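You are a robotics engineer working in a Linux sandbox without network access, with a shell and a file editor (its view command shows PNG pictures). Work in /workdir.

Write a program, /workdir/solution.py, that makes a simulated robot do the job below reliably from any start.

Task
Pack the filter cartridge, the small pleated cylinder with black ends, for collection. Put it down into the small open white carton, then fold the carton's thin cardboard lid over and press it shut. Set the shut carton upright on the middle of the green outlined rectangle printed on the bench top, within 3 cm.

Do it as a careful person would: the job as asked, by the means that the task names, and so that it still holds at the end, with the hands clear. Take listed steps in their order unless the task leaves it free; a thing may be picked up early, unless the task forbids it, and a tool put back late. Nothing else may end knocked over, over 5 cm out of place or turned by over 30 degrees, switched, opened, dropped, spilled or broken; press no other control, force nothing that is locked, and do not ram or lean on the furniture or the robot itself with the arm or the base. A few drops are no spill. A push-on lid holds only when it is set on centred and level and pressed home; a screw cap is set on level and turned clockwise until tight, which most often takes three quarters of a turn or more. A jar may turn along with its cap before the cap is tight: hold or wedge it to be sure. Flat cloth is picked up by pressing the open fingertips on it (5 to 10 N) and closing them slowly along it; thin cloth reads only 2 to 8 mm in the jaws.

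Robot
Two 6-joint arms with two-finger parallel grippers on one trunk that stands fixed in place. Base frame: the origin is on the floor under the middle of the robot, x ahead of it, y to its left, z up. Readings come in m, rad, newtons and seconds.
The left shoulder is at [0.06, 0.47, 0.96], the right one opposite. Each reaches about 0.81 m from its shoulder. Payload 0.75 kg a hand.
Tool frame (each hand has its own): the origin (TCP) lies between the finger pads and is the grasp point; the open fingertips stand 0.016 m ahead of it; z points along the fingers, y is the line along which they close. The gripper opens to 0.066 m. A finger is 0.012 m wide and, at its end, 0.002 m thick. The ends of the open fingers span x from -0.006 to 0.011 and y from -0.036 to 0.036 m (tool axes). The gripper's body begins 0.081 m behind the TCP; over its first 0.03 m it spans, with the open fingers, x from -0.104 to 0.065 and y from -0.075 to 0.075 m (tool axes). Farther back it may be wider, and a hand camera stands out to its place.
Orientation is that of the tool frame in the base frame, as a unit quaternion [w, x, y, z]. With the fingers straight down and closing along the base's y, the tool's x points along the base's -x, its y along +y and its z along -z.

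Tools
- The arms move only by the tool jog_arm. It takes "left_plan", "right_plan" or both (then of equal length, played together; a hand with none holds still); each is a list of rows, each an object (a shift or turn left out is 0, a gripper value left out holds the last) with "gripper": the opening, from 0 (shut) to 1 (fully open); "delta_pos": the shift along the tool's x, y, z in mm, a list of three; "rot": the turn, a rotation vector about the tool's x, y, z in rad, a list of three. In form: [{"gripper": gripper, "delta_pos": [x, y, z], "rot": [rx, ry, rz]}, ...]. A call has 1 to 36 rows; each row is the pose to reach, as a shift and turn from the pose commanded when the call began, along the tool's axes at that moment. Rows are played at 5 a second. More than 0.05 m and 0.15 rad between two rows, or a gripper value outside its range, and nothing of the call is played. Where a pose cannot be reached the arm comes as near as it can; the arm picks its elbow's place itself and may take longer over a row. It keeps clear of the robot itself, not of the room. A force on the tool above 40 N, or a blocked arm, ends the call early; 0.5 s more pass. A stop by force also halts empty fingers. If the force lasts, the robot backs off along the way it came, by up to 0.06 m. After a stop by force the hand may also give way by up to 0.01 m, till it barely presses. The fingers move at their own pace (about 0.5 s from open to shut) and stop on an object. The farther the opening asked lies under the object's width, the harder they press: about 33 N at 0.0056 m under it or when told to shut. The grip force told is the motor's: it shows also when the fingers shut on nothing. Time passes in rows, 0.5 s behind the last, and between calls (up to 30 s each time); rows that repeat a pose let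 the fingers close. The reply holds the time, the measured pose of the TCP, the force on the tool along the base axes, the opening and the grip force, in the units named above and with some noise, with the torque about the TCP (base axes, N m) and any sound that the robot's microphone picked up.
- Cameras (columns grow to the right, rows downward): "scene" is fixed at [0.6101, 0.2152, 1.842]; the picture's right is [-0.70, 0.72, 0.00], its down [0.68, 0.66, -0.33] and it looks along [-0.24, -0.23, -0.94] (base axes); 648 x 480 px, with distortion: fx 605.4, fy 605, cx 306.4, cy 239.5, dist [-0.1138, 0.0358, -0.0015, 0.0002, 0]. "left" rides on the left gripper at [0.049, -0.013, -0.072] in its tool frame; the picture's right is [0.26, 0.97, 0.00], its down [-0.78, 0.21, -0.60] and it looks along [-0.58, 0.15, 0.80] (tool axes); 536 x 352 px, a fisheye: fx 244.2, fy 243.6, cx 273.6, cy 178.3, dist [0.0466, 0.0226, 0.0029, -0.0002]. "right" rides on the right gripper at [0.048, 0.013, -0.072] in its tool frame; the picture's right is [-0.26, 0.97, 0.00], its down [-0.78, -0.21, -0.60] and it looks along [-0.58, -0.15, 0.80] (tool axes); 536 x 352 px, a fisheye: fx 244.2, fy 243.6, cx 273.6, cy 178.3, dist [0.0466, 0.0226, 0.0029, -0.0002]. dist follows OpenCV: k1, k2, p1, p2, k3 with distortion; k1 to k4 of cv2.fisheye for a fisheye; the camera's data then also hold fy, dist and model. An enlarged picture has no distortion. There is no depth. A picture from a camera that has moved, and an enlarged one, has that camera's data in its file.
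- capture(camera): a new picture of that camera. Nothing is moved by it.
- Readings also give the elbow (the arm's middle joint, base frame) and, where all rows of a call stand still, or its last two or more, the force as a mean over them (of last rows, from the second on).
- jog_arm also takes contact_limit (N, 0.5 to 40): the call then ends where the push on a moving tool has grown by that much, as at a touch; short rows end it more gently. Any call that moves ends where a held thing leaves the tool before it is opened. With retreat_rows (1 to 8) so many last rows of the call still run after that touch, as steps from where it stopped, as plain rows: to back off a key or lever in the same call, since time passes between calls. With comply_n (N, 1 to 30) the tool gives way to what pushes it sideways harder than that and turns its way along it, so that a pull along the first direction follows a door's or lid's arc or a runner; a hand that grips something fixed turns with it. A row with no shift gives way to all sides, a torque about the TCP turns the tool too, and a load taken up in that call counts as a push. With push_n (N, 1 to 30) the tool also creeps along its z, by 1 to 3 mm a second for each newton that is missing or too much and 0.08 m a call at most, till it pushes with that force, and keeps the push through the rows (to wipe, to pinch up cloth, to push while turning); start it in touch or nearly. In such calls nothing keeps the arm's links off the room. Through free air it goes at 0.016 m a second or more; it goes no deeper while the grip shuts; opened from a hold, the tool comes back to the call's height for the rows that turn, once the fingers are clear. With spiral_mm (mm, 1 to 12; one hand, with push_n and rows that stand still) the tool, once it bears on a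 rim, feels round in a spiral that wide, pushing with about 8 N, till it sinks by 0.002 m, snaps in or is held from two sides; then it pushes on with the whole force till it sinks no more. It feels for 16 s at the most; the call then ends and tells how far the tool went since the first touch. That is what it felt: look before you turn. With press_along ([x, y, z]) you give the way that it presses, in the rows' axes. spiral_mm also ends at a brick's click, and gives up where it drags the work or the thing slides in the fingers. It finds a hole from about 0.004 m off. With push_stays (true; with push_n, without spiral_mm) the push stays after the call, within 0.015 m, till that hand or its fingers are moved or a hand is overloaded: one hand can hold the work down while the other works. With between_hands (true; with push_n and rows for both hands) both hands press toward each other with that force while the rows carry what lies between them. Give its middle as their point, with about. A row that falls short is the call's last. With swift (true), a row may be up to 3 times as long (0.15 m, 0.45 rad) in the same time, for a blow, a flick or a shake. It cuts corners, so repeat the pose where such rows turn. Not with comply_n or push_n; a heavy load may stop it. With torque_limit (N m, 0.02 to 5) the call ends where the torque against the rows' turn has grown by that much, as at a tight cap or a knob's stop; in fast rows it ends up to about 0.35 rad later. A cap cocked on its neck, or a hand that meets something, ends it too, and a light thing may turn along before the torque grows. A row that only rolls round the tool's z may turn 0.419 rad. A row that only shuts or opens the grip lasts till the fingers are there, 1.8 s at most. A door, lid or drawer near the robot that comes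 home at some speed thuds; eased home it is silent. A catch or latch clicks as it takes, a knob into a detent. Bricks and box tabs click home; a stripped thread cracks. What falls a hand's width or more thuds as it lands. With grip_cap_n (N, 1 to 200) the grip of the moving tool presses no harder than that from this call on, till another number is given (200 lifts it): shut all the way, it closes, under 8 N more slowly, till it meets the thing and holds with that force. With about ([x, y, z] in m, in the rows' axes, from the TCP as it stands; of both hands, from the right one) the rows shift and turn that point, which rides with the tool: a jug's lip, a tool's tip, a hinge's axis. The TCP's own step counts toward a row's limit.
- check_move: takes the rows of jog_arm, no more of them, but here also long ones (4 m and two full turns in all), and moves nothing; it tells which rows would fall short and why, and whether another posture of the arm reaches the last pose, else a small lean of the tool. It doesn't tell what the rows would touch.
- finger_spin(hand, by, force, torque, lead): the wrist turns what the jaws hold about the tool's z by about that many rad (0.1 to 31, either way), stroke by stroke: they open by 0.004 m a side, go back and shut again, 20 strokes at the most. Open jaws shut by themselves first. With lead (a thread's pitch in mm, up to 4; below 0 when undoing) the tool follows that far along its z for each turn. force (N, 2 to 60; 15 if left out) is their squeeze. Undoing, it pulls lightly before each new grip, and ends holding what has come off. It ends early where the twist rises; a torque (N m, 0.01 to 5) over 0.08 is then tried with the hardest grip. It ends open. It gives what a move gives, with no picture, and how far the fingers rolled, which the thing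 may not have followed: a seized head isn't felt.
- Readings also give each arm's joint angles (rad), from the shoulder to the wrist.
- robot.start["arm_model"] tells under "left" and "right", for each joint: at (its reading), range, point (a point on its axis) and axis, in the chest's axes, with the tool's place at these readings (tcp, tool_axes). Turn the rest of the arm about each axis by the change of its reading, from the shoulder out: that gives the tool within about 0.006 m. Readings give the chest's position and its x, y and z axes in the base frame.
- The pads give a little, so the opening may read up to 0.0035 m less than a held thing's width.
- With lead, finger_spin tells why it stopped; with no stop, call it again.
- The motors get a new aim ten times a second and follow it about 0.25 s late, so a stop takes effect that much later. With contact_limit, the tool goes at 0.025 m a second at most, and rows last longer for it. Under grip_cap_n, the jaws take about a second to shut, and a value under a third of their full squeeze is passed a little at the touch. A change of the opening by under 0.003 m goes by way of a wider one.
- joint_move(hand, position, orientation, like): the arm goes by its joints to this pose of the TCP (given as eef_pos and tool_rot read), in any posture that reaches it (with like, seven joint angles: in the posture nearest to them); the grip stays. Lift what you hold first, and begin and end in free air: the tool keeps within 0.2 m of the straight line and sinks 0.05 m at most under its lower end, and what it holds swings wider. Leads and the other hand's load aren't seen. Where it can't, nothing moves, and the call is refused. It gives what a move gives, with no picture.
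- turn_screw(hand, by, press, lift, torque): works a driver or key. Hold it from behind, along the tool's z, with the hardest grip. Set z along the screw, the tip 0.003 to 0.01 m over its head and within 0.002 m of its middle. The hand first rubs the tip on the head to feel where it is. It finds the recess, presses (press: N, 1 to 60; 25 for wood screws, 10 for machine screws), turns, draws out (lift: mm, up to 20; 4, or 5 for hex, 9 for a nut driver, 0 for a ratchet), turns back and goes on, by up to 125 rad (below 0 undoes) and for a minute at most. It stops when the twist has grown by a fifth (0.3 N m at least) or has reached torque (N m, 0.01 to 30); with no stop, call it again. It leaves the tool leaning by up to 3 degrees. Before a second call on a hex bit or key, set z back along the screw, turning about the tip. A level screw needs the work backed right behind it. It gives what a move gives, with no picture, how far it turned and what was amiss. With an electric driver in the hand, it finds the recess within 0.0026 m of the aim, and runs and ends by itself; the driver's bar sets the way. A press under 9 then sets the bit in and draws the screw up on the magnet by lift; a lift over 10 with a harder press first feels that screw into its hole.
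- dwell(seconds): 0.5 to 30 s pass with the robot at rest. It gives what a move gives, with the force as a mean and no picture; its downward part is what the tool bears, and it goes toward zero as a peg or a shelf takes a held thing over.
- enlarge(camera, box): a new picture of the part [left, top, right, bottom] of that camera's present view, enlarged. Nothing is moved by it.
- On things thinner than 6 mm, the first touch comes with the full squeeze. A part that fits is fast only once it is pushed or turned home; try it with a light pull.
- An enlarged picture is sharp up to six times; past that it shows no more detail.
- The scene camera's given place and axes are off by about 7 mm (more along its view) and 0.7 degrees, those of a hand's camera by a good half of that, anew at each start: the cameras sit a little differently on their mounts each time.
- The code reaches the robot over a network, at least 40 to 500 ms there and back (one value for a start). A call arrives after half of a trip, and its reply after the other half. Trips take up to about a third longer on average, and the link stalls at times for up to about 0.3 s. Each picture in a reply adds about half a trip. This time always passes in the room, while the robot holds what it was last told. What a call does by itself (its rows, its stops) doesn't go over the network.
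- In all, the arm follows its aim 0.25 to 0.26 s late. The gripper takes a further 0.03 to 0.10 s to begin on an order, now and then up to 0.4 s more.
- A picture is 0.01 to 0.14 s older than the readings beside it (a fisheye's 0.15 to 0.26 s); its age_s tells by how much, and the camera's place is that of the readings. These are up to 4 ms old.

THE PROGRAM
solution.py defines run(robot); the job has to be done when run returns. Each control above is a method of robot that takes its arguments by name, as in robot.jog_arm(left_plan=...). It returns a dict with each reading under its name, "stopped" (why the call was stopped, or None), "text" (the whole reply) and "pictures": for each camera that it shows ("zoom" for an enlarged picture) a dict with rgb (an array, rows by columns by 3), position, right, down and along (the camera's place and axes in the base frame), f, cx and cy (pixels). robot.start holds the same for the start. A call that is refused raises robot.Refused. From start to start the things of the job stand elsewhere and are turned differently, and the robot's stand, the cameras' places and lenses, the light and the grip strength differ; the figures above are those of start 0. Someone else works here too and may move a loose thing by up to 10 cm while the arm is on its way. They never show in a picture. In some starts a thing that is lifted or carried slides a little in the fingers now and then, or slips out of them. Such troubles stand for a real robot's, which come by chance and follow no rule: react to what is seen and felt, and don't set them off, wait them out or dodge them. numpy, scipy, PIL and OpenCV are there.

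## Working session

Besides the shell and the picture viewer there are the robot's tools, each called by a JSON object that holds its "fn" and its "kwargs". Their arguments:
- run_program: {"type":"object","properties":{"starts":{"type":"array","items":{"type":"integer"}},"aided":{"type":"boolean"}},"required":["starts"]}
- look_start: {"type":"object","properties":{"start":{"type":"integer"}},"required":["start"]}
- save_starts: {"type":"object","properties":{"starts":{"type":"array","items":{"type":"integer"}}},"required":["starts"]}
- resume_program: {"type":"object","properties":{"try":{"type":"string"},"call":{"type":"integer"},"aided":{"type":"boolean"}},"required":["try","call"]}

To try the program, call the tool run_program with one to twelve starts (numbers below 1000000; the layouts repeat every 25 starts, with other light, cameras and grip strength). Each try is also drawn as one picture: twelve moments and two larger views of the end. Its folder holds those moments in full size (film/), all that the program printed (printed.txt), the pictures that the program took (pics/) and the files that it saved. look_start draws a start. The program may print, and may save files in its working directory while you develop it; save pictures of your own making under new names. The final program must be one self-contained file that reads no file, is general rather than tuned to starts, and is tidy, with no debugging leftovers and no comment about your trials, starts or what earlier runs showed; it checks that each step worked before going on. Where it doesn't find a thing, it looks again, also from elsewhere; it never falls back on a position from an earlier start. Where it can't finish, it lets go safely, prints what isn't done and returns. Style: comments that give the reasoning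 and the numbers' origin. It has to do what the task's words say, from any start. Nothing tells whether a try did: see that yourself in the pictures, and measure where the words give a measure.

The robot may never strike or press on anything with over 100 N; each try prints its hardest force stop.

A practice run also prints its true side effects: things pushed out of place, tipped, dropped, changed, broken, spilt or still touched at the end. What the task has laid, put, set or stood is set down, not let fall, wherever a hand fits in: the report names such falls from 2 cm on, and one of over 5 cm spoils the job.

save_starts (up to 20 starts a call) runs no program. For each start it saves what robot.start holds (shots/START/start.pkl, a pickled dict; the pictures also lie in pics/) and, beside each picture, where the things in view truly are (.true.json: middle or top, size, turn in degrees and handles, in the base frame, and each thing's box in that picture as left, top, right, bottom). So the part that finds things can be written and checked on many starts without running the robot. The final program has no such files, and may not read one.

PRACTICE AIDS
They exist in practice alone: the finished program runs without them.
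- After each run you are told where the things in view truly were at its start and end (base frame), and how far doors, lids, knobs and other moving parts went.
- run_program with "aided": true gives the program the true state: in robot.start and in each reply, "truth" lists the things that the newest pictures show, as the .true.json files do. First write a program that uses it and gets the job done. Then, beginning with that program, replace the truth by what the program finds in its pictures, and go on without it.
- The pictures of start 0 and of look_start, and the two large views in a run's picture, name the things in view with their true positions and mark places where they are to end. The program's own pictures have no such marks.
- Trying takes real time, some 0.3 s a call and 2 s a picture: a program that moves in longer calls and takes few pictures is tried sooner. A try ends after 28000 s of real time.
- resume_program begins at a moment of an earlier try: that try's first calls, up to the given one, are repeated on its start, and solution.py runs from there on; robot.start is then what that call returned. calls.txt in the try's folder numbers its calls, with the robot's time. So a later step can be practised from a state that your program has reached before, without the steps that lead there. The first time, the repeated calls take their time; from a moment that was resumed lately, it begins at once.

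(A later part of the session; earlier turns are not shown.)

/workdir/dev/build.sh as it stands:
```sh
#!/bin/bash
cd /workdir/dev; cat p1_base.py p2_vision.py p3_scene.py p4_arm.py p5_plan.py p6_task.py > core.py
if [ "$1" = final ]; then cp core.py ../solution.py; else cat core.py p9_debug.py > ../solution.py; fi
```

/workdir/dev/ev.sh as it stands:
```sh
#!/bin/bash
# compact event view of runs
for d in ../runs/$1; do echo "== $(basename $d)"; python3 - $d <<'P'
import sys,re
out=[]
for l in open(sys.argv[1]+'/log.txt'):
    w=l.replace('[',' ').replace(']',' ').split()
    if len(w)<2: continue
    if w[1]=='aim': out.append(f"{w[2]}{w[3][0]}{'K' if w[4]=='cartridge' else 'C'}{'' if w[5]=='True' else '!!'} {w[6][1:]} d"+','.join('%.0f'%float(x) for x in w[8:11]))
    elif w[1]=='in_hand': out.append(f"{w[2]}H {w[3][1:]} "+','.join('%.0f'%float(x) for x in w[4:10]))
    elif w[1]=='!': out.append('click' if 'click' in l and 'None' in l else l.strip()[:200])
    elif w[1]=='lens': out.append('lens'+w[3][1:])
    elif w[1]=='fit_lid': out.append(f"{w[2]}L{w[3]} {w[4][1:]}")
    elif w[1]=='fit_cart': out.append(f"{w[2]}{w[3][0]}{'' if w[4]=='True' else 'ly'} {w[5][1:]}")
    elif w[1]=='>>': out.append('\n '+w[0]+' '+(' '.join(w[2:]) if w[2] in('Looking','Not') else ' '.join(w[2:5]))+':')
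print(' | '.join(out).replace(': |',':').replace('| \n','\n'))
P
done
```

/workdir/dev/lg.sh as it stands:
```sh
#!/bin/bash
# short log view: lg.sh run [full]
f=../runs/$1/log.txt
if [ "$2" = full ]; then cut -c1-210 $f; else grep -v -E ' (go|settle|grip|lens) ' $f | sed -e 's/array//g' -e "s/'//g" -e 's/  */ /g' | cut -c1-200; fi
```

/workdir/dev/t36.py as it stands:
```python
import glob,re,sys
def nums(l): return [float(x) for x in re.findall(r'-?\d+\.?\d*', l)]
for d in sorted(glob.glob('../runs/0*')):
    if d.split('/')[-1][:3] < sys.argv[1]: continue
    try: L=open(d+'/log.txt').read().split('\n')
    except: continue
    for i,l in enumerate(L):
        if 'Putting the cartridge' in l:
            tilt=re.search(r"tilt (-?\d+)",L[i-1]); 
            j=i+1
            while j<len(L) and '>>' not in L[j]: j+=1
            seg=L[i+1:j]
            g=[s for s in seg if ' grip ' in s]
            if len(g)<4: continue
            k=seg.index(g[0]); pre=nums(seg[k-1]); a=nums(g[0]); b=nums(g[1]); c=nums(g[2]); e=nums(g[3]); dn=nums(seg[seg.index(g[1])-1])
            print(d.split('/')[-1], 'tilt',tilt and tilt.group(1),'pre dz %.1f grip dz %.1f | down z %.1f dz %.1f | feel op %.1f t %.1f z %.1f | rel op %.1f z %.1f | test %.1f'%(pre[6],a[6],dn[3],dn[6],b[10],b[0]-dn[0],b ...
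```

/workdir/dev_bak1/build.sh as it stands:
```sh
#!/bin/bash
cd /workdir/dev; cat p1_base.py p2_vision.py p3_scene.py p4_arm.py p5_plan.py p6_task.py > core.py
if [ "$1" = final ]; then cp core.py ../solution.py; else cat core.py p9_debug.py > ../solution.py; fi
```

```bash
cd /workdir/dev; ./ev.sh '026*'; python t36.py 026; ./build.sh; cat p8_drop.py >> ../solution.py; echo "CASES=[dict(kind='drop',widths=[WALL],range=(0.2,0.9)),dict(kind='stop',widths=[WALL,2*CART_R],range=(0.4,1.0)),dict(kind='drop',widths=[2*BOX_Y],range=(0.2,0.9))]" >> ../solution.py
```

```text
== 026_start10

 0.0 {'kind': 'aside', 'at':: lens.73 | 0rC .86 d4,-27,-1 | 1L130 .74 | 2b .78 
 13.9 Moving the carton: 3rC .64 d-0,-1,-10 | 4rC .57 d-9,8,3 | 5rC .69 d-0,0,0 | 6L130 .59 | 7b .78 
 64.4 Moving the carton: lens.58 | 8lC .75 d9,4,1 | 9lC .53 d4,0,-8 | 10lC .58 d-3,-1,9 | 11lC .52 d-0,-0,1 | 12L130 .61 | 13b .79 
 107.4 Putting the cartridge: lens.54 | 14lK .61 d7,2,-6 | lens.59 | 15lK!! .09 d7,-7,-2 
 120.7 Looking again: the left hand does not find the cartridge where it was.: 16L130 .61 | 17b .00 | 18b .77 
 125.8 Putting the cartridge: lens.54 | 19lK .73 d12,-1,1 | lens.67 | 20lK .66 d-3,-4,2 | 21H .51 2,3,-1,-0,4,0 
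 170.8 Looking again: made-up miss.: 22L130 .61 | 23b .79 
 180.0 Putting the cartridge: 24lK .71 d10,3,-6 | 25lK .68 d-4,-3,1 | 26lK .67 d-1,-0,0 | 27H .63 -1,-2,-0,1,-0,-0 | 28lC .73 d-2,5,3 | 29H .60 -1,-1,-0,1,-0,-0 | 30lC .74 d0,-0,0 | 31L130 .60 | 32i .69 
 237.5 Moving the carton: 33lC .61 d10,-7,14 | 34lC .69 d-3,-17,-2 | 35lC .70 d-1,-1,-0 | 36L130 .57 | 37i .69 
 270.8 Folding the lid: 38rC .64 d3,-1,3 | 39rC .66 d-6,7,3 | 40rC .66 d-0,1,0 | 41lC .56 d-1,15,-24 | click | 42L0 .00 
 316.0 Setting the carton: 43L0 .65 
 333.0 Done: the shut:
== 026_start16

 0.0 {'kind': 'aside', 'at':: lens.70 | 0rC .85 d-13,23,3 | 1L130 .50 | 2b .75 
 14.7 Moving the carton: lens.71 | 3lC .66 d8,6,-7 | 4lC .62 d0,-1,2 | 5L130 .50 | 6b .74 
 59.1 Putting the cartridge: 7lK .63 d12,4,-5 | 8lK .61 d-2,1,2 | 9H .56 0,-0,-1,0,0,1 
 96.1 Looking again: made-up miss.: 10L130 .50 | 11b .75 
 105.3 Moving the carton: 12lC .52 d12,1,5 | 13lC .52 d-1,-0,2 | 14L130 .57 | 15b .74 
 144.2 Putting the cartridge: 16lK .80 d12,7,-1 | 17lK .69 d-2,0,1 | 18H .65 1,1,-1,-0,0,0 | 19lC .66 d-0,-2,2 | 20H .65 1,1,-1,-0,0,1 | 21lC .65 d-0,0,-1 | 22L130 .57 | 23i .70 
 193.7 Folding the lid: 24rC .61 d-1,7,16 | 25rC .59 d16,-4,4 | 26rC .64 d-0,-1,-0 | 27lC .54 d13,-5,8 | click | 28L0 .00 
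 245.2 Setting the carton: 29L0 .65 
 260.1 Done: the shut:
== 026_start24

 0.0 {'kind': 'aside', 'at':: lens.70 | 0rC .80 d-13,6,-0 | 1L130 .67 | 2b .59 
 15.9 Moving the carton: lens.63 | 3lC .55 d-10,4,-9 | 4lC .53 d0,1,1 | 5L130 .68 | 6b .60 
 66.9 Putting the cartridge: 7lK .70 d-14,-4,2 | 8lK .72 d0,0,0 | 9H .63 0,-2,-2,0,-0,0 
 112.4 Looking again: made-up miss.: 10L130 .66 | 11b .60 
 122.4 Putting the cartridge: 12lK .79 d-16,-2,-6 | 13lK .68 d1,1,2 | 14H .58 0,-3,-1,-0,0,0 | 15lC .70 d-0,2,1 | 16H .58 0,-3,-1,0,0,0 | 17lC .68 d0,0,-4 | 18L130 .63 | 19i .54 
 175.7 Folding the lid: 20rC .64 d-11,1,1 | 21rC .66 d6,-1,4 | 22rC .68 d-1,-0,-0 | 23lC .57 d-12,13,-12 | click | 24L0 .00 
 233.8 Setting the carton: 25L0 .67 
 249.1 Done: the shut:
== 026_start3

 0.0 {'kind': 'aside', 'at':: lens.68 | 0rC .78 d-6,8,-2 | 1L130 .58 | 2b .71 
 14.7 Moving the carton: 3rC .59 d-1,-2,-5 | 4rC .65 d-5,3,-1 | 5rC .67 d0,0,-0 | 6L130 .58 | 7b .71 
 67.2 Putting the cartridge: lens.68 | 8lK .72 d-1,-7,-1 | 9lK .63 d-1,1,0 | 10H .58 0,2,-1,-0,0,1 
 106.5 Looking again: made-up miss.: 11L130 .58 | 12b .71 
 116.6 Putting the cartridge: 13lK .72 d-1,-7,-2 | 14lK .66 d-1,1,1 | 15H .59 0,2,-1,-0,0,1 | 16lC .66 d-2,-3,-1 | 17H .58 1,2,-1,-0,0,1 | 18lC .67 d1,0,0 | 19L130 .58 | 20i .61 
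 168.0 Folding the lid: 21rC .61 d-1,-2,-9 | 22rC .65 d-5,-1,-2 | 23rC .61 d-0,-0,0 | 24lC .56 d-12,-9,-3 | click | 25L0 .00 
 221.7 Setting the carton: 26L0 .67 
 235.5 Done: the shut:
026_start10 tilt -15 pre dz 3.3 grip dz 5.9 | down z 987.6 dz 1.4 | feel op 45.6 t 1.3 z 989.3 | rel op 40.5 z 989.6 | test 52.7
026_start16 tilt -15 pre dz -0.8 grip dz -1.4 | down z 977.3 dz -0.6 | feel op 45.9 t 1.3 z 977.8 | rel op 40.7 z 978.2 | test 52.5
026_start24 tilt -15 pre dz -0.1 grip dz -3.9 | down z 978.6 dz 2.8 | feel op 45.6 t 1.5 z 978.9 | rel op 40.6 z 979.4 | test 52.6
026_start3 tilt -15 pre dz -1.6 grip dz 0.8 | down z 984.3 dz 4.3 | feel op 46.6 t 1.3 z 985.6 | rel op 41.8 z 986.0 | test 52.5
```

{"fn": "run_program", "kwargs": {"starts": [2,5,8,11,15,23], "aided": true}}

```text
start 2: the program ran to its end; ended at 266 s after 154 calls; force stops 0; side effects: none; picture: runs/027_start2/film.png
truly, at the start (base frame, m): filter cartridge middle [0.384, 0.24, 0.955], turned -179.0 degrees; small white carton top [0.429, -0.004, 0.934], turned -57.0 degrees; small white carton lid middle [0.471, 0.023, 1.016], turned to 130.0 degrees (shut 0.0, open 150.0); small white carton middle [0.429, -0.004, 0.96], turned -57.0 degrees; green pick-up mark top [0.465, -0.165, 0.93], turned -90.0 degrees
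truly, at the end (base frame, m): small white carton lid middle [0.468, -0.168, 0.992], turned to -0.0 degrees (shut 0.0, open 150.0); small white carton middle [0.468, -0.167, 0.96], turned -14.0 degrees; round dummy cheese middle [0.685, 0.492, 0.963], turned -90.0 degrees
truly, parts that move: small white carton lid turns from 0 (shut) to 150 (open) degrees: 130 at the start, -0 to 131.1 on the way, -0 at the end; top right drawer slides from 0 (shut) to 380 (open) mm: 0 at the start, 0 to 0 on the way, 0 at the end; second right drawer slides from 0 (shut) to 380 (open) mm: 0 at the start, 0 to 0 on the way, 0 at the end
{'kind': 'drop', 'widths': [0.0022], 'range': (0.2, 0.9), 'at': 0.8905556367187013}
Moving the carton with the left hand.
Looking again: made-up drop.
Moving the carton with the left hand.
Putting the cartridge in with the left hand.
Folding the lid over.
Setting the carton on the rectangle.
Done: the shut carton stands 4 mm from the rectangle's middle.

start 5: the program ran to its end; ended at 291 s after 165 calls; force stops 0; side effects: none; picture: runs/027_start5/film.png
truly, at the start (base frame, m): filter cartridge middle [0.352, 0.31, 0.955], turned -146.0 degrees; small white carton top [0.339, 0.14, 0.934], turned -30.0 degrees; small white carton lid middle [0.364, 0.183, 1.016], turned to 130.0 degrees (shut 0.0, open 150.0); small white carton middle [0.339, 0.14, 0.96], turned -30.0 degrees; green pick-up mark top [0.415, -0.115, 0.93], turned -90.0 degrees; ash grey dummy cheese middle [0.568, 0.315, 0.947], turned -90.0 degrees; round dummy cheese middle [0.583, 0.59, 0.963], turned -90.0 degrees; round dummy cheese middle [0.608, 0.185, 0.954], turned -90.0 degrees; wire rack middle [0.633, 0.52, 0.936], turned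 -89.0 degrees; pass tray middle [0.598, 0.14, 0.955], turned -90.0 degrees; flat orange dummy cheese middle [0.698, 0.3, 0.944], turned -90.0 degrees; round dummy cheese middle [0.683, 0.585, 0.962], turned -60.0 degrees
truly, at the end (base frame, m): small white carton top [0.421, -0.114, 0.934], turned 73.0 degrees; small white carton lid middle [0.422, -0.115, 0.992], turned to -0.0 degrees (shut 0.0, open 150.0); small white carton middle [0.421, -0.114, 0.96], turned 73.0 degrees; green pick-up mark top [0.415, -0.115, 0.93], turned -90.0 degrees; round dummy cheese middle [0.583, 0.59, 0.963], turned -90.0 degrees; ash grey dummy cheese middle [0.568, 0.315, 0.947], turned -90.0 degrees; wire rack middle [0.633, 0.52, 0.936], turned -89.0 degrees; tall white dummy cheese middle [0.558, 0.74, 0.959], turned -90.0 degrees
truly, parts that move: small white carton lid turns from 0 (shut) to 150 (open) degrees: 130 at the start, -0 to 130.2 on the way, -0 at the end; top right drawer slides from 0 (shut) to 380 (open) mm: 0 at the start, 0 to 0 on the way, 0 at the end; second right drawer slides from 0 (shut) to 380 (open) mm: 0 at the start, 0 to 0 on the way, 0 at the end
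{'kind': 'stop', 'widths': [0.0022, 0.036], 'range': (0.4, 1.0), 'at': 0.5307440283691603}
Moving the carton with the left hand.
Looking again: the left hand does not find the carton where it was.
Moving the carton with the left hand.
Looking again: made-up stop.
Moving the carton with the left hand.
Putting the cartridge in with the left hand.
Folding the lid over.
Setting the carton on the rectangle.
Done: the shut carton stands 6 mm from the rectangle's middle.

start 8: the program ran to its end; ended at 232 s after 159 calls; force stops 0; side effects: none; picture: runs/027_start8/film.png
truly, at the start (base frame, m): filter cartridge middle [0.27, 0.057, 0.955], turned 180.0 degrees; small white carton top [0.414, 0.127, 0.934], turned 89.0 degrees; small white carton lid middle [0.364, 0.128, 1.016], turned to 130.0 degrees (shut 0.0, open 150.0); small white carton middle [0.414, 0.127, 0.96], turned 89.0 degrees; green pick-up mark top [0.365, -0.165, 0.93], turned -90.0 degrees; ash grey dummy cheese middle [0.608, 0.265, 0.947], turned -90.0 degrees; round dummy cheese middle [0.648, 0.135, 0.954], turned -90.0 degrees; pass tray middle [0.638, 0.09, 0.955], turned -90.0 degrees; top right drawer middle [0.429, 0.005, 0.798], slid to 0.0 (shut 0.0, open 0.38)
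truly, at the end (base frame, m): small white carton top [0.368, -0.165, 0.934], turned 74.0 degrees; small white carton lid middle [0.369, -0.166, 0.992], turned to -0.0 degrees (shut 0.0, open 150.0); small white carton middle [0.368, -0.165, 0.96], turned 74.0 degrees; green pick-up mark top [0.365, -0.165, 0.93], turned -90.0 degrees; round dummy cheese middle [0.623, 0.54, 0.963], turned -90.0 degrees; tall white dummy cheese middle [0.598, 0.69, 0.959], turned -90.0 degrees; ash grey dummy cheese middle [0.608, 0.265, 0.947], turned -90.0 degrees; wire rack middle [0.673, 0.47, 0.936], turned -89.0 degrees
truly, parts that move: small white carton lid turns from 0 (shut) to 150 (open) degrees: 130 at the start, -0 to 132.6 on the way, -0 at the end; top right drawer slides from 0 (shut) to 380 (open) mm: 0 at the start, 0 to 0 on the way, 0 at the end; second right drawer slides from 0 (shut) to 380 (open) mm: 0 at the start, 0 to 0 on the way, 0 at the end
{'kind': 'drop', 'widths': [0.0022], 'range': (0.2, 0.9), 'at': 0.7955254049835498}
Putting the cartridge in with the left hand.
Looking again: the left hand does not find the cartridge where it was.
Moving the carton with the left hand.
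Looking again: made-up drop.
Moving the carton with the left hand.
Putting the cartridge in with the left hand.
Folding the lid over.
Setting the carton on the rectangle.
Done: the shut carton stands 4 mm from the rectangle's middle.

start 11: the program ran to its end; ended at 226 s after 139 calls; force stops 0; side effects: none; picture: runs/027_start11/film.png
truly, at the start (base frame, m): filter cartridge middle [0.306, 0.243, 0.955], turned 83.0 degrees; small white carton lid middle [0.404, 0.154, 1.016], turned to 130.0 degrees (shut 0.0, open 150.0); small white carton middle [0.454, 0.153, 0.96], turned 89.0 degrees; green pick-up mark top [0.365, -0.165, 0.93], turned -90.0 degrees; ash grey dummy cheese middle [0.57, 0.288, 0.947], turned -90.0 degrees; round dummy cheese middle [0.61, 0.158, 0.954], turned -90.0 degrees; pass tray middle [0.6, 0.113, 0.955], turned -90.0 degrees; round dummy cheese middle [0.585, 0.563, 0.963], turned -90.0 degrees; wire rack middle [0.635, 0.493, 0.936], turned -89.0 degrees; flat orange dummy cheese middle [0.7, 0.273, 0.944], turned -90.0 degrees
truly, at the end (base frame, m): small white carton top [0.367, -0.165, 0.934], turned 75.0 degrees; small white carton lid middle [0.369, -0.166, 0.992], turned to -0.0 degrees (shut 0.0, open 150.0); small white carton middle [0.367, -0.165, 0.96], turned 75.0 degrees; green pick-up mark top [0.365, -0.165, 0.93], turned -90.0 degrees; round dummy cheese middle [0.585, 0.563, 0.963], turned -90.0 degrees; ash grey dummy cheese middle [0.57, 0.288, 0.947], turned -90.0 degrees; wire rack middle [0.635, 0.493, 0.936], turned -89.0 degrees; tall white dummy cheese middle [0.56, 0.713, 0.959], turned -90.0 degrees; round dummy cheese middle [0.685, 0.558, 0.962], turned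 -60.0 degrees
truly, parts that move: small white carton lid turns from 0 (shut) to 150 (open) degrees: 130 at the start, -0 to 130.7 on the way, -0 at the end; top right drawer slides from 0 (shut) to 380 (open) mm: 0 at the start, 0 to 0 on the way, 0 at the end; second right drawer slides from 0 (shut) to 380 (open) mm: 0 at the start, 0 to 0 on the way, 0 at the end
{'kind': 'drop', 'widths': [0.0022], 'range': (0.2, 0.9), 'at': 0.5266905341336675}
Moving the carton with the left hand.
Looking again: made-up drop.
Moving the carton with the left hand.
Putting the cartridge in with the left hand.
Folding the lid over.
Setting the carton on the rectangle.
Done: the shut carton stands 3 mm from the rectangle's middle.

start 15: the program ran to its end; ended at 245 s after 143 calls; force stops 0; side effects: none; picture: runs/027_start15/film.png
truly, at the start (base frame, m): filter cartridge middle [0.357, 0.262, 0.955], turned 127.0 degrees; small white carton top [0.452, -0.002, 0.934], turned -118.0 degrees; small white carton lid middle [0.496, -0.026, 1.016], turned to 130.0 degrees (shut 0.0, open 150.0); small white carton middle [0.452, -0.002, 0.96], turned -118.0 degrees; green pick-up mark top [0.365, -0.065, 0.93], turned -90.0 degrees; top right drawer middle [0.429, 0.105, 0.798], slid to 0.0 (shut 0.0, open 0.38); reject tray middle [0.6, -0.076, 0.955], turned -90.0 degrees; undersized dummy cheese middle [0.6, -0.036, 0.947], turned -90.0 degrees; pass tray middle [0.6, 0.164, 0.955], turned -90.0 degrees; round dummy cheese middle [0.61, 0.209, 0.954], turned -90.0 degrees; ash grey dummy cheese middle [0.57, 0.339, 0.947], turned -90.0 degrees
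truly, at the end (base frame, m): small white carton top [0.365, -0.066, 0.934], turned 105.0 degrees; small white carton lid middle [0.366, -0.066, 0.992], turned to -0.0 degrees (shut 0.0, open 150.0); small white carton middle [0.365, -0.066, 0.96], turned 105.0 degrees; green pick-up mark top [0.365, -0.065, 0.93], turned -90.0 degrees; ash grey dummy cheese middle [0.57, 0.339, 0.947], turned -90.0 degrees; round dummy cheese middle [0.585, 0.614, 0.963], turned -90.0 degrees; wire rack middle [0.635, 0.544, 0.936], turned -89.0 degrees; tall white dummy cheese middle [0.56, 0.764, 0.959], turned -90.0 degrees
truly, parts that move: small white carton lid turns from 0 (shut) to 150 (open) degrees: 130 at the start, -0 to 130.2 on the way, -0 at the end; top right drawer slides from 0 (shut) to 380 (open) mm: 0 at the start, 0 to 0 on the way, 0 at the end; second right drawer slides from 0 (shut) to 380 (open) mm: 0 at the start, 0 to 0 on the way, 0 at the end; cell lamp switch turns from 0 (shut) to 90 (open) degrees: 90 at the start, 90 to 90 on the way, 90 at the end; reset button slides from 0 (shut) to 4 (open) mm: -0 at the start, -0 to -0 on the way, -0 at the end; scan button slides from 0 (shut) to 4 (open) mm: -0 at the start, -0 to -0 on the way, -0 at the end; main switch turns from 0 (shut) to 90 (open) degrees: 90 at the start, 90 to 90 on the way, 90 at the end
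{'kind': 'stop', 'widths': [0.0022, 0.036], 'range': (0.4, 1.0), 'at': 0.5307440283691603}
Moving the carton with the left hand.
Looking again: made-up stop.
Moving the carton with the left hand.
Putting the cartridge in with the left hand.
Folding the lid over.
Setting the carton on the rectangle.
Done: the shut carton stands 3 mm from the rectangle's middle.

start 23: the program ran to its end; ended at 285 s after 185 calls; force stops 0; side effects: none; picture: runs/027_start23/film.png
truly, at the start (base frame, m): filter cartridge middle [0.325, 0.148, 0.955], turned -62.0 degrees; small white carton top [0.296, 0.075, 0.934], turned -5.0 degrees; small white carton lid middle [0.3, 0.125, 1.016], turned to 130.0 degrees (shut 0.0, open 150.0); small white carton middle [0.296, 0.075, 0.96], turned -5.0 degrees; green pick-up mark top [0.365, -0.165, 0.93], turned -90.0 degrees; ash grey dummy cheese middle [0.515, 0.265, 0.947], turned -90.0 degrees; round dummy cheese middle [0.555, 0.135, 0.954], turned -90.0 degrees; pass tray middle [0.545, 0.09, 0.955], turned -90.0 degrees; undersized dummy cheese middle [0.545, -0.11, 0.947], turned -90.0 degrees; reject tray middle [0.545, -0.15, 0.955], turned -90.0 degrees; top right drawer middle [0.429, 0.005, 0.798], slid to 0.0 (shut 0.0, open 0.38); flat orange dummy cheese middle [0.645, 0.25, 0.944], turned -90.0 degrees; wire rack middle [0.58, 0.47, 0.936], turned -89.0 degrees
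truly, at the end (base frame, m): small white carton top [0.368, -0.165, 0.934], turned 74.0 degrees; small white carton lid middle [0.37, -0.166, 0.992], turned to -0.0 degrees (shut 0.0, open 150.0); small white carton middle [0.368, -0.165, 0.96], turned 74.0 degrees; green pick-up mark top [0.365, -0.165, 0.93], turned -90.0 degrees; round dummy cheese middle [0.53, 0.54, 0.963], turned -90.0 degrees; wire rack middle [0.58, 0.47, 0.936], turned -89.0 degrees; ash grey dummy cheese middle [0.515, 0.265, 0.947], turned -90.0 degrees; round dummy cheese middle [0.63, 0.535, 0.962], turned -60.0 degrees
truly, parts that move: small white carton lid turns from 0 (shut) to 150 (open) degrees: 130 at the start, -0 to 130.2 on the way, -0 at the end; top right drawer slides from 0 (shut) to 380 (open) mm: 0 at the start, 0 to 0 on the way, 0 at the end; second right drawer slides from 0 (shut) to 380 (open) mm: 0 at the start, 0 to 0 on the way, 0 at the end
{'kind': 'stop', 'widths': [0.0022, 0.036], 'range': (0.4, 1.0), 'at': 0.8996319936627961}
Moving the carton with the left hand.
Looking again: made-up stop.
Moving the carton with the left hand.
Putting the cartridge in with the left hand.
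Folding the lid over.
Setting the carton on the rectangle.
Done: the shut carton stands 4 mm from the rectangle's middle.
```

```bash
cd /workdir/dev; python t36.py 027; ./lg.sh 026_start10 full | sed -n '/^180.0 >>/,/^237/p' | cut -c1-150;  ./lg.sh 026_start10 full | sed -n '/^125.8 >>/,/^170/p' | cut -c1-150; ./lg.sh 026_start3 full | sed -n '/^116.6 >>/,/^168/p' | cut -c1-150
```

```text
027_start11 tilt 0 pre dz 0.1 grip dz -1.8 | down z 980.4 dz 1.7 | feel op 46.7 t 2.1 z 980.9 | rel op 41.5 z 980.9 | test 52.5
027_start15 tilt 0 pre dz -0.6 grip dz -1.6 | down z 977.3 dz -2.1 | feel op 46.5 t 2.2 z 977.6 | rel op 41.6 z 977.6 | test 52.5
027_start2 tilt -15 pre dz -1.7 grip dz -2.2 | down z 980.8 dz 3.3 | feel op 46.7 t 2.2 z 981.1 | rel op 41.7 z 981.0 | test 52.6
027_start23 tilt -15 pre dz -1.2 grip dz -2.1 | down z 977.4 dz -0.1 | feel op 45.6 t 1.3 z 977.7 | rel op 40.6 z 977.9 | test 52.6
027_start5 tilt 0 pre dz 0.1 grip dz -1.9 | down z 982.4 dz 3.1 | feel op 46.7 t 1.4 z 983.1 | rel op 41.7 z 983.3 | test 52.7
027_start8 tilt -15 pre dz -2.1 grip dz -3.7 | down z 977.0 dz 1.1 | feel op 46.6 t 2.0 z 977.3 | rel op 41.6 z 977.4 | test 52.6
180.0 >> Putting the cartridge in with the left hand.
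187.9 aim 24 left cartridge True 0.71 d [10.   2.9 -6. ] shift [-2.4  4.   5.6] twist [-2.6  2.8 -0.1]
190.7 go left at [ 481.1   76.  1008.7] err [ 1.9 -0.3 -1.5] F [-21  20  -7] op 65.6 
190.7 settle left at [ 481.1   76.  1008.7] err [ 1.9 -0.3 -1.5] F [-21  20  -7] op 65.6 
191.8 aim 25 left cartridge True 0.68 d [-4.2 -2.6  1.2] shift [2.6 6.2 4.4] twist [-2.2  3.6 -0.1]
193.1 go left at [ 480.2   76.2 1000.4] err [ 1.  -0.1 -9.8] F [ 26 -24   8] op 65.6 
194.3 settle left at [ 480.5   75.7 1011. ] err [ 1.3 -0.6  0.8] F [-3  4 -9] op 65.6 
195.4 aim 26 left cartridge True 0.67 d [-0.6 -0.1  0.5] shift [3.2 6.1 3.9] twist [-2.   3.6 -0.2]
197.7 go left at [479.6  76.2 969.9] err [ 0.5 -0.1 -4.3] F [ 23 -20   4] op 65.6 
200.1 settle left at [480.4  75.3 977.5] err [ 1.3 -1.   3.3] F [ 16 -16   1] op 65.6 
202.1 grip left at [481.4  75.7 980.1] err [ 2.3 -0.6  5.9] F [11 -9  0] op 34.7 
209.2 go left at [ 500.8  298.7 1063.8] err [-1.6 -0.5  3.7] F [20 -8  7] op 34.7 
212.8 settle left at [ 503.1  299.1 1063.8] err [ 0.7 -0.1  3.7] F [-14   5  -6] op 34.7 
213.9 in_hand 27 0.63 [-1.1 -1.5 -0.2] [ 0.7 -0.2 -0.5]
213.9 aim 28 left carton True 0.73 d [-2.3  5.2  2.7] shift [3.1 2.6 1.3] twist [-2.8  2.6 -3. ]
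215.6 go left at [ 502.3  297.5 1056.7] err [ 0.5 -0.   3.4] F [3 0 5] op 34.7 
219.2 settle left at [ 502.   296.  1054.5] err [ 0.2 -1.5  1.2] F [-3  1 -8] op 34.7 
220.2 in_hand 29 0.60 [-0.7 -1.3 -0.3] [ 0.8 -0.2 -0.4]
220.2 aim 30 left carton True 0.74 d [ 0.1 -0.1  0.2] shift [3.  3.1 1.1] twist [-2.9  2.6 -3. ]
222.1 go left at [ 502.5  296.6 1055.9] err [ 0.7 -1.4  2.7] F [-10   3  -9] op 34.7 
225.2 go left at [501.3 297.5 982.9] err [-0.5 -0.5  0.7] F [3 0 9] op 34.7 
226.0 go left at [502.  296.5 987.6] err [ 0.2 -1.5  1.4] F [-8  3 -8] op 34.7 
227.3 grip left at [502.1 296.  989.3] err [ 0.3 -2.   3.1] F [-7  1 -8] op 45.6 
228.6 grip left at [502.1 295.5 989.6] err [ 0.3 -2.5  3.4] F [ 0 -1 -3] op 40.5 
230.7 go left at [ 502.9  296.7 1046.2] err [ 1.1 -1.3  0. ] F [ 0 -1 -9] op 40.5 
231.9 grip left at [ 503.1  296.6 1046.9] err [ 1.3 -1.4  0.7] F [ 4 -2 -5] op 52.7 
237.5 grip left at [ 297.6  471.2 1161.5] err [-2.4  1.2  1.5] F [12 -2  8] op 65.6 
125.8 >> Putting the cartridge in with the left hand.
134.4 lens left 0.54 [ 4.6 -2.2 -3.5]
134.4 aim 19 left cartridge True 0.73 d [11.5 -1.2  1. ] shift [-1.2  4.2  2. ] twist [-1.2  4.   0.1]
137.4 go left at [ 467.9   78.  1006.8] err [ 0.7  2.  -3.5] F [-4  4  3] op 66.0 
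139.8 settle left at [ 468.2   74.5 1009.9] err [ 1.  -1.5 -0.4] F [-4  6 -8] op 66.0 
140.9 lens left 0.67 [ 4.6 -1.6 -3.4]
140.9 aim 20 left cartridge True 0.66 d [-2.6 -3.6  2.3] shift [ 1.8  7.7 -0.3] twist [-1.   4.5  0.2]
143.5 go left at [466.8  75.9 967.6] err [-0.3 -0.1 -6.6] F [ 20 -22   4] op 66.0 
144.7 settle left at [468.5  74.4 972.3] err [ 1.4 -1.6 -1.9] F [ 0  3 -9] op 66.0 
146.7 grip left at [468.3  73.8 974.9] err [ 1.2 -2.2  0.7] F [ 3 -4  0] op 32.6 
161.1 go left at [ 499.4  297.6 1055.4] err [-0.1  0.8  0.5] F [19 -7  6] op 32.6 
161.1 settle left at [ 499.4  297.6 1055.4] err [-0.1  0.8  0.5] F [19 -7  6] op 32.6 
162.1 in_hand 21 0.51 [ 2.3  2.8 -0.9] [-0.   3.6  0.2]
168.6 go left at [ 478.1   79.5 1007.2] err [ 0.2 -1.1  0.3] F [-1  1  4] op 32.6 
168.6 settle left at [ 478.1   79.5 1007.2] err [ 0.2 -1.1  0.3] F [-1  1  4] op 32.6 
170.8 go left at [477.8  79.7 972. ] err [-0.1 -0.9  1.1] F [ 18 -15  10] op 32.6 
116.6 >> Putting the cartridge in with the left hand.
126.1 aim 13 left cartridge True 0.72 d [-1.1 -7.2 -1.9] shift [3.5 4.8 2.1] twist [0.9 0.9 0. ]
128.9 go left at [ 540.6  298.  1008.3] err [ 0.4 -0.1 -1.9] F [ 2 -1  6] op 65.9 
128.9 settle left at [ 540.6  298.  1008.3] err [ 0.4 -0.1 -1.9] F [ 2 -1  6] op 65.9 
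130.1 aim 14 left cartridge True 0.66 d [-1.2  1.3  0.9] shift [5.  2.8 1.2] twist [1.7 1.3 0.1]
132.8 go left at [539.7 297.8 969.3] err [-0.4 -0.3 -5. ] F [18 -8  3] op 65.9 
134.1 settle left at [540.3 298.1 972.7] err [ 0.2  0.  -1.6] F [ 2  0 -6] op 65.9 
136.1 grip left at [541.3 297.5 975.1] err [ 1.2 -0.6  0.8] F [ 9 -4  0] op 32.6 
144.0 go left at [ 420.2  121.  1052.1] err [ 1.5 -0.1 -3. ] F [ 15 -16   7] op 32.6 
145.3 settle left at [ 418.9  121.3 1054.1] err [ 0.2  0.2 -1. ] F [ 14 -17   6] op 32.6 
146.5 in_hand 15 0.59 [ 0.4  1.8 -1.1] [-0.4  0.1  0.9]
146.5 aim 16 left carton True 0.66 d [-1.5 -3.  -1.2] shift [6.9 5.2 2.4] twist [1.9 1.5 0.6]
148.9 go left at [ 419.4  122.6 1045.9] err [ 0.7 -0.4 -1. ] F [ 14 -17   6] op 32.6 
148.9 settle left at [ 419.4  122.6 1045.9] err [ 0.7 -0.4 -1. ] F [ 14 -17   6] op 32.6 
150.0 in_hand 17 0.58 [ 0.6  1.6 -0.9] [-0.2  0.1  0.8]
150.0 aim 18 left carton True 0.67 d [1.1 0.2 0.5] shift [7.6 4.9 1.9] twist [2.  2.4 0.5]
152.2 go left at [ 419.1  122.1 1045.9] err [ 0.7 -0.6 -1.1] F [ 14 -16   6] op 32.6 
155.3 go left at [418.6 122.4 979.4] err [ 0.2 -0.3  3.4] F [ 4 -4 12] op 32.6 
156.2 go left at [418.7 121.  984.3] err [ 0.3 -1.7  4.3] F [-5  6 -7] op 32.6 
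157.5 grip left at [418.6 121.1 985.6] err [ 0.2 -1.6  5.6] F [-6  6 -6] op 46.6 
158.8 grip left at [418.5 120.8 986. ] err [ 0.1 -1.9  6. ] F [-4  6 -5] op 41.8 
161.1 go left at [ 417.2  120.2 1040.1] err [-1.2 -2.5  0.1] F [ 0 -2 -8] op 41.8 
162.3 grip left at [ 417.3  120.1 1041.2] err [-1.1 -2.6  1.2] F [ 0  0 -8] op 52.5 
168.0 grip left at [ 297.2  469.7 1161.7] err [-2.8 -0.3  1.7] F [11 -1  8] op 65.9 
```

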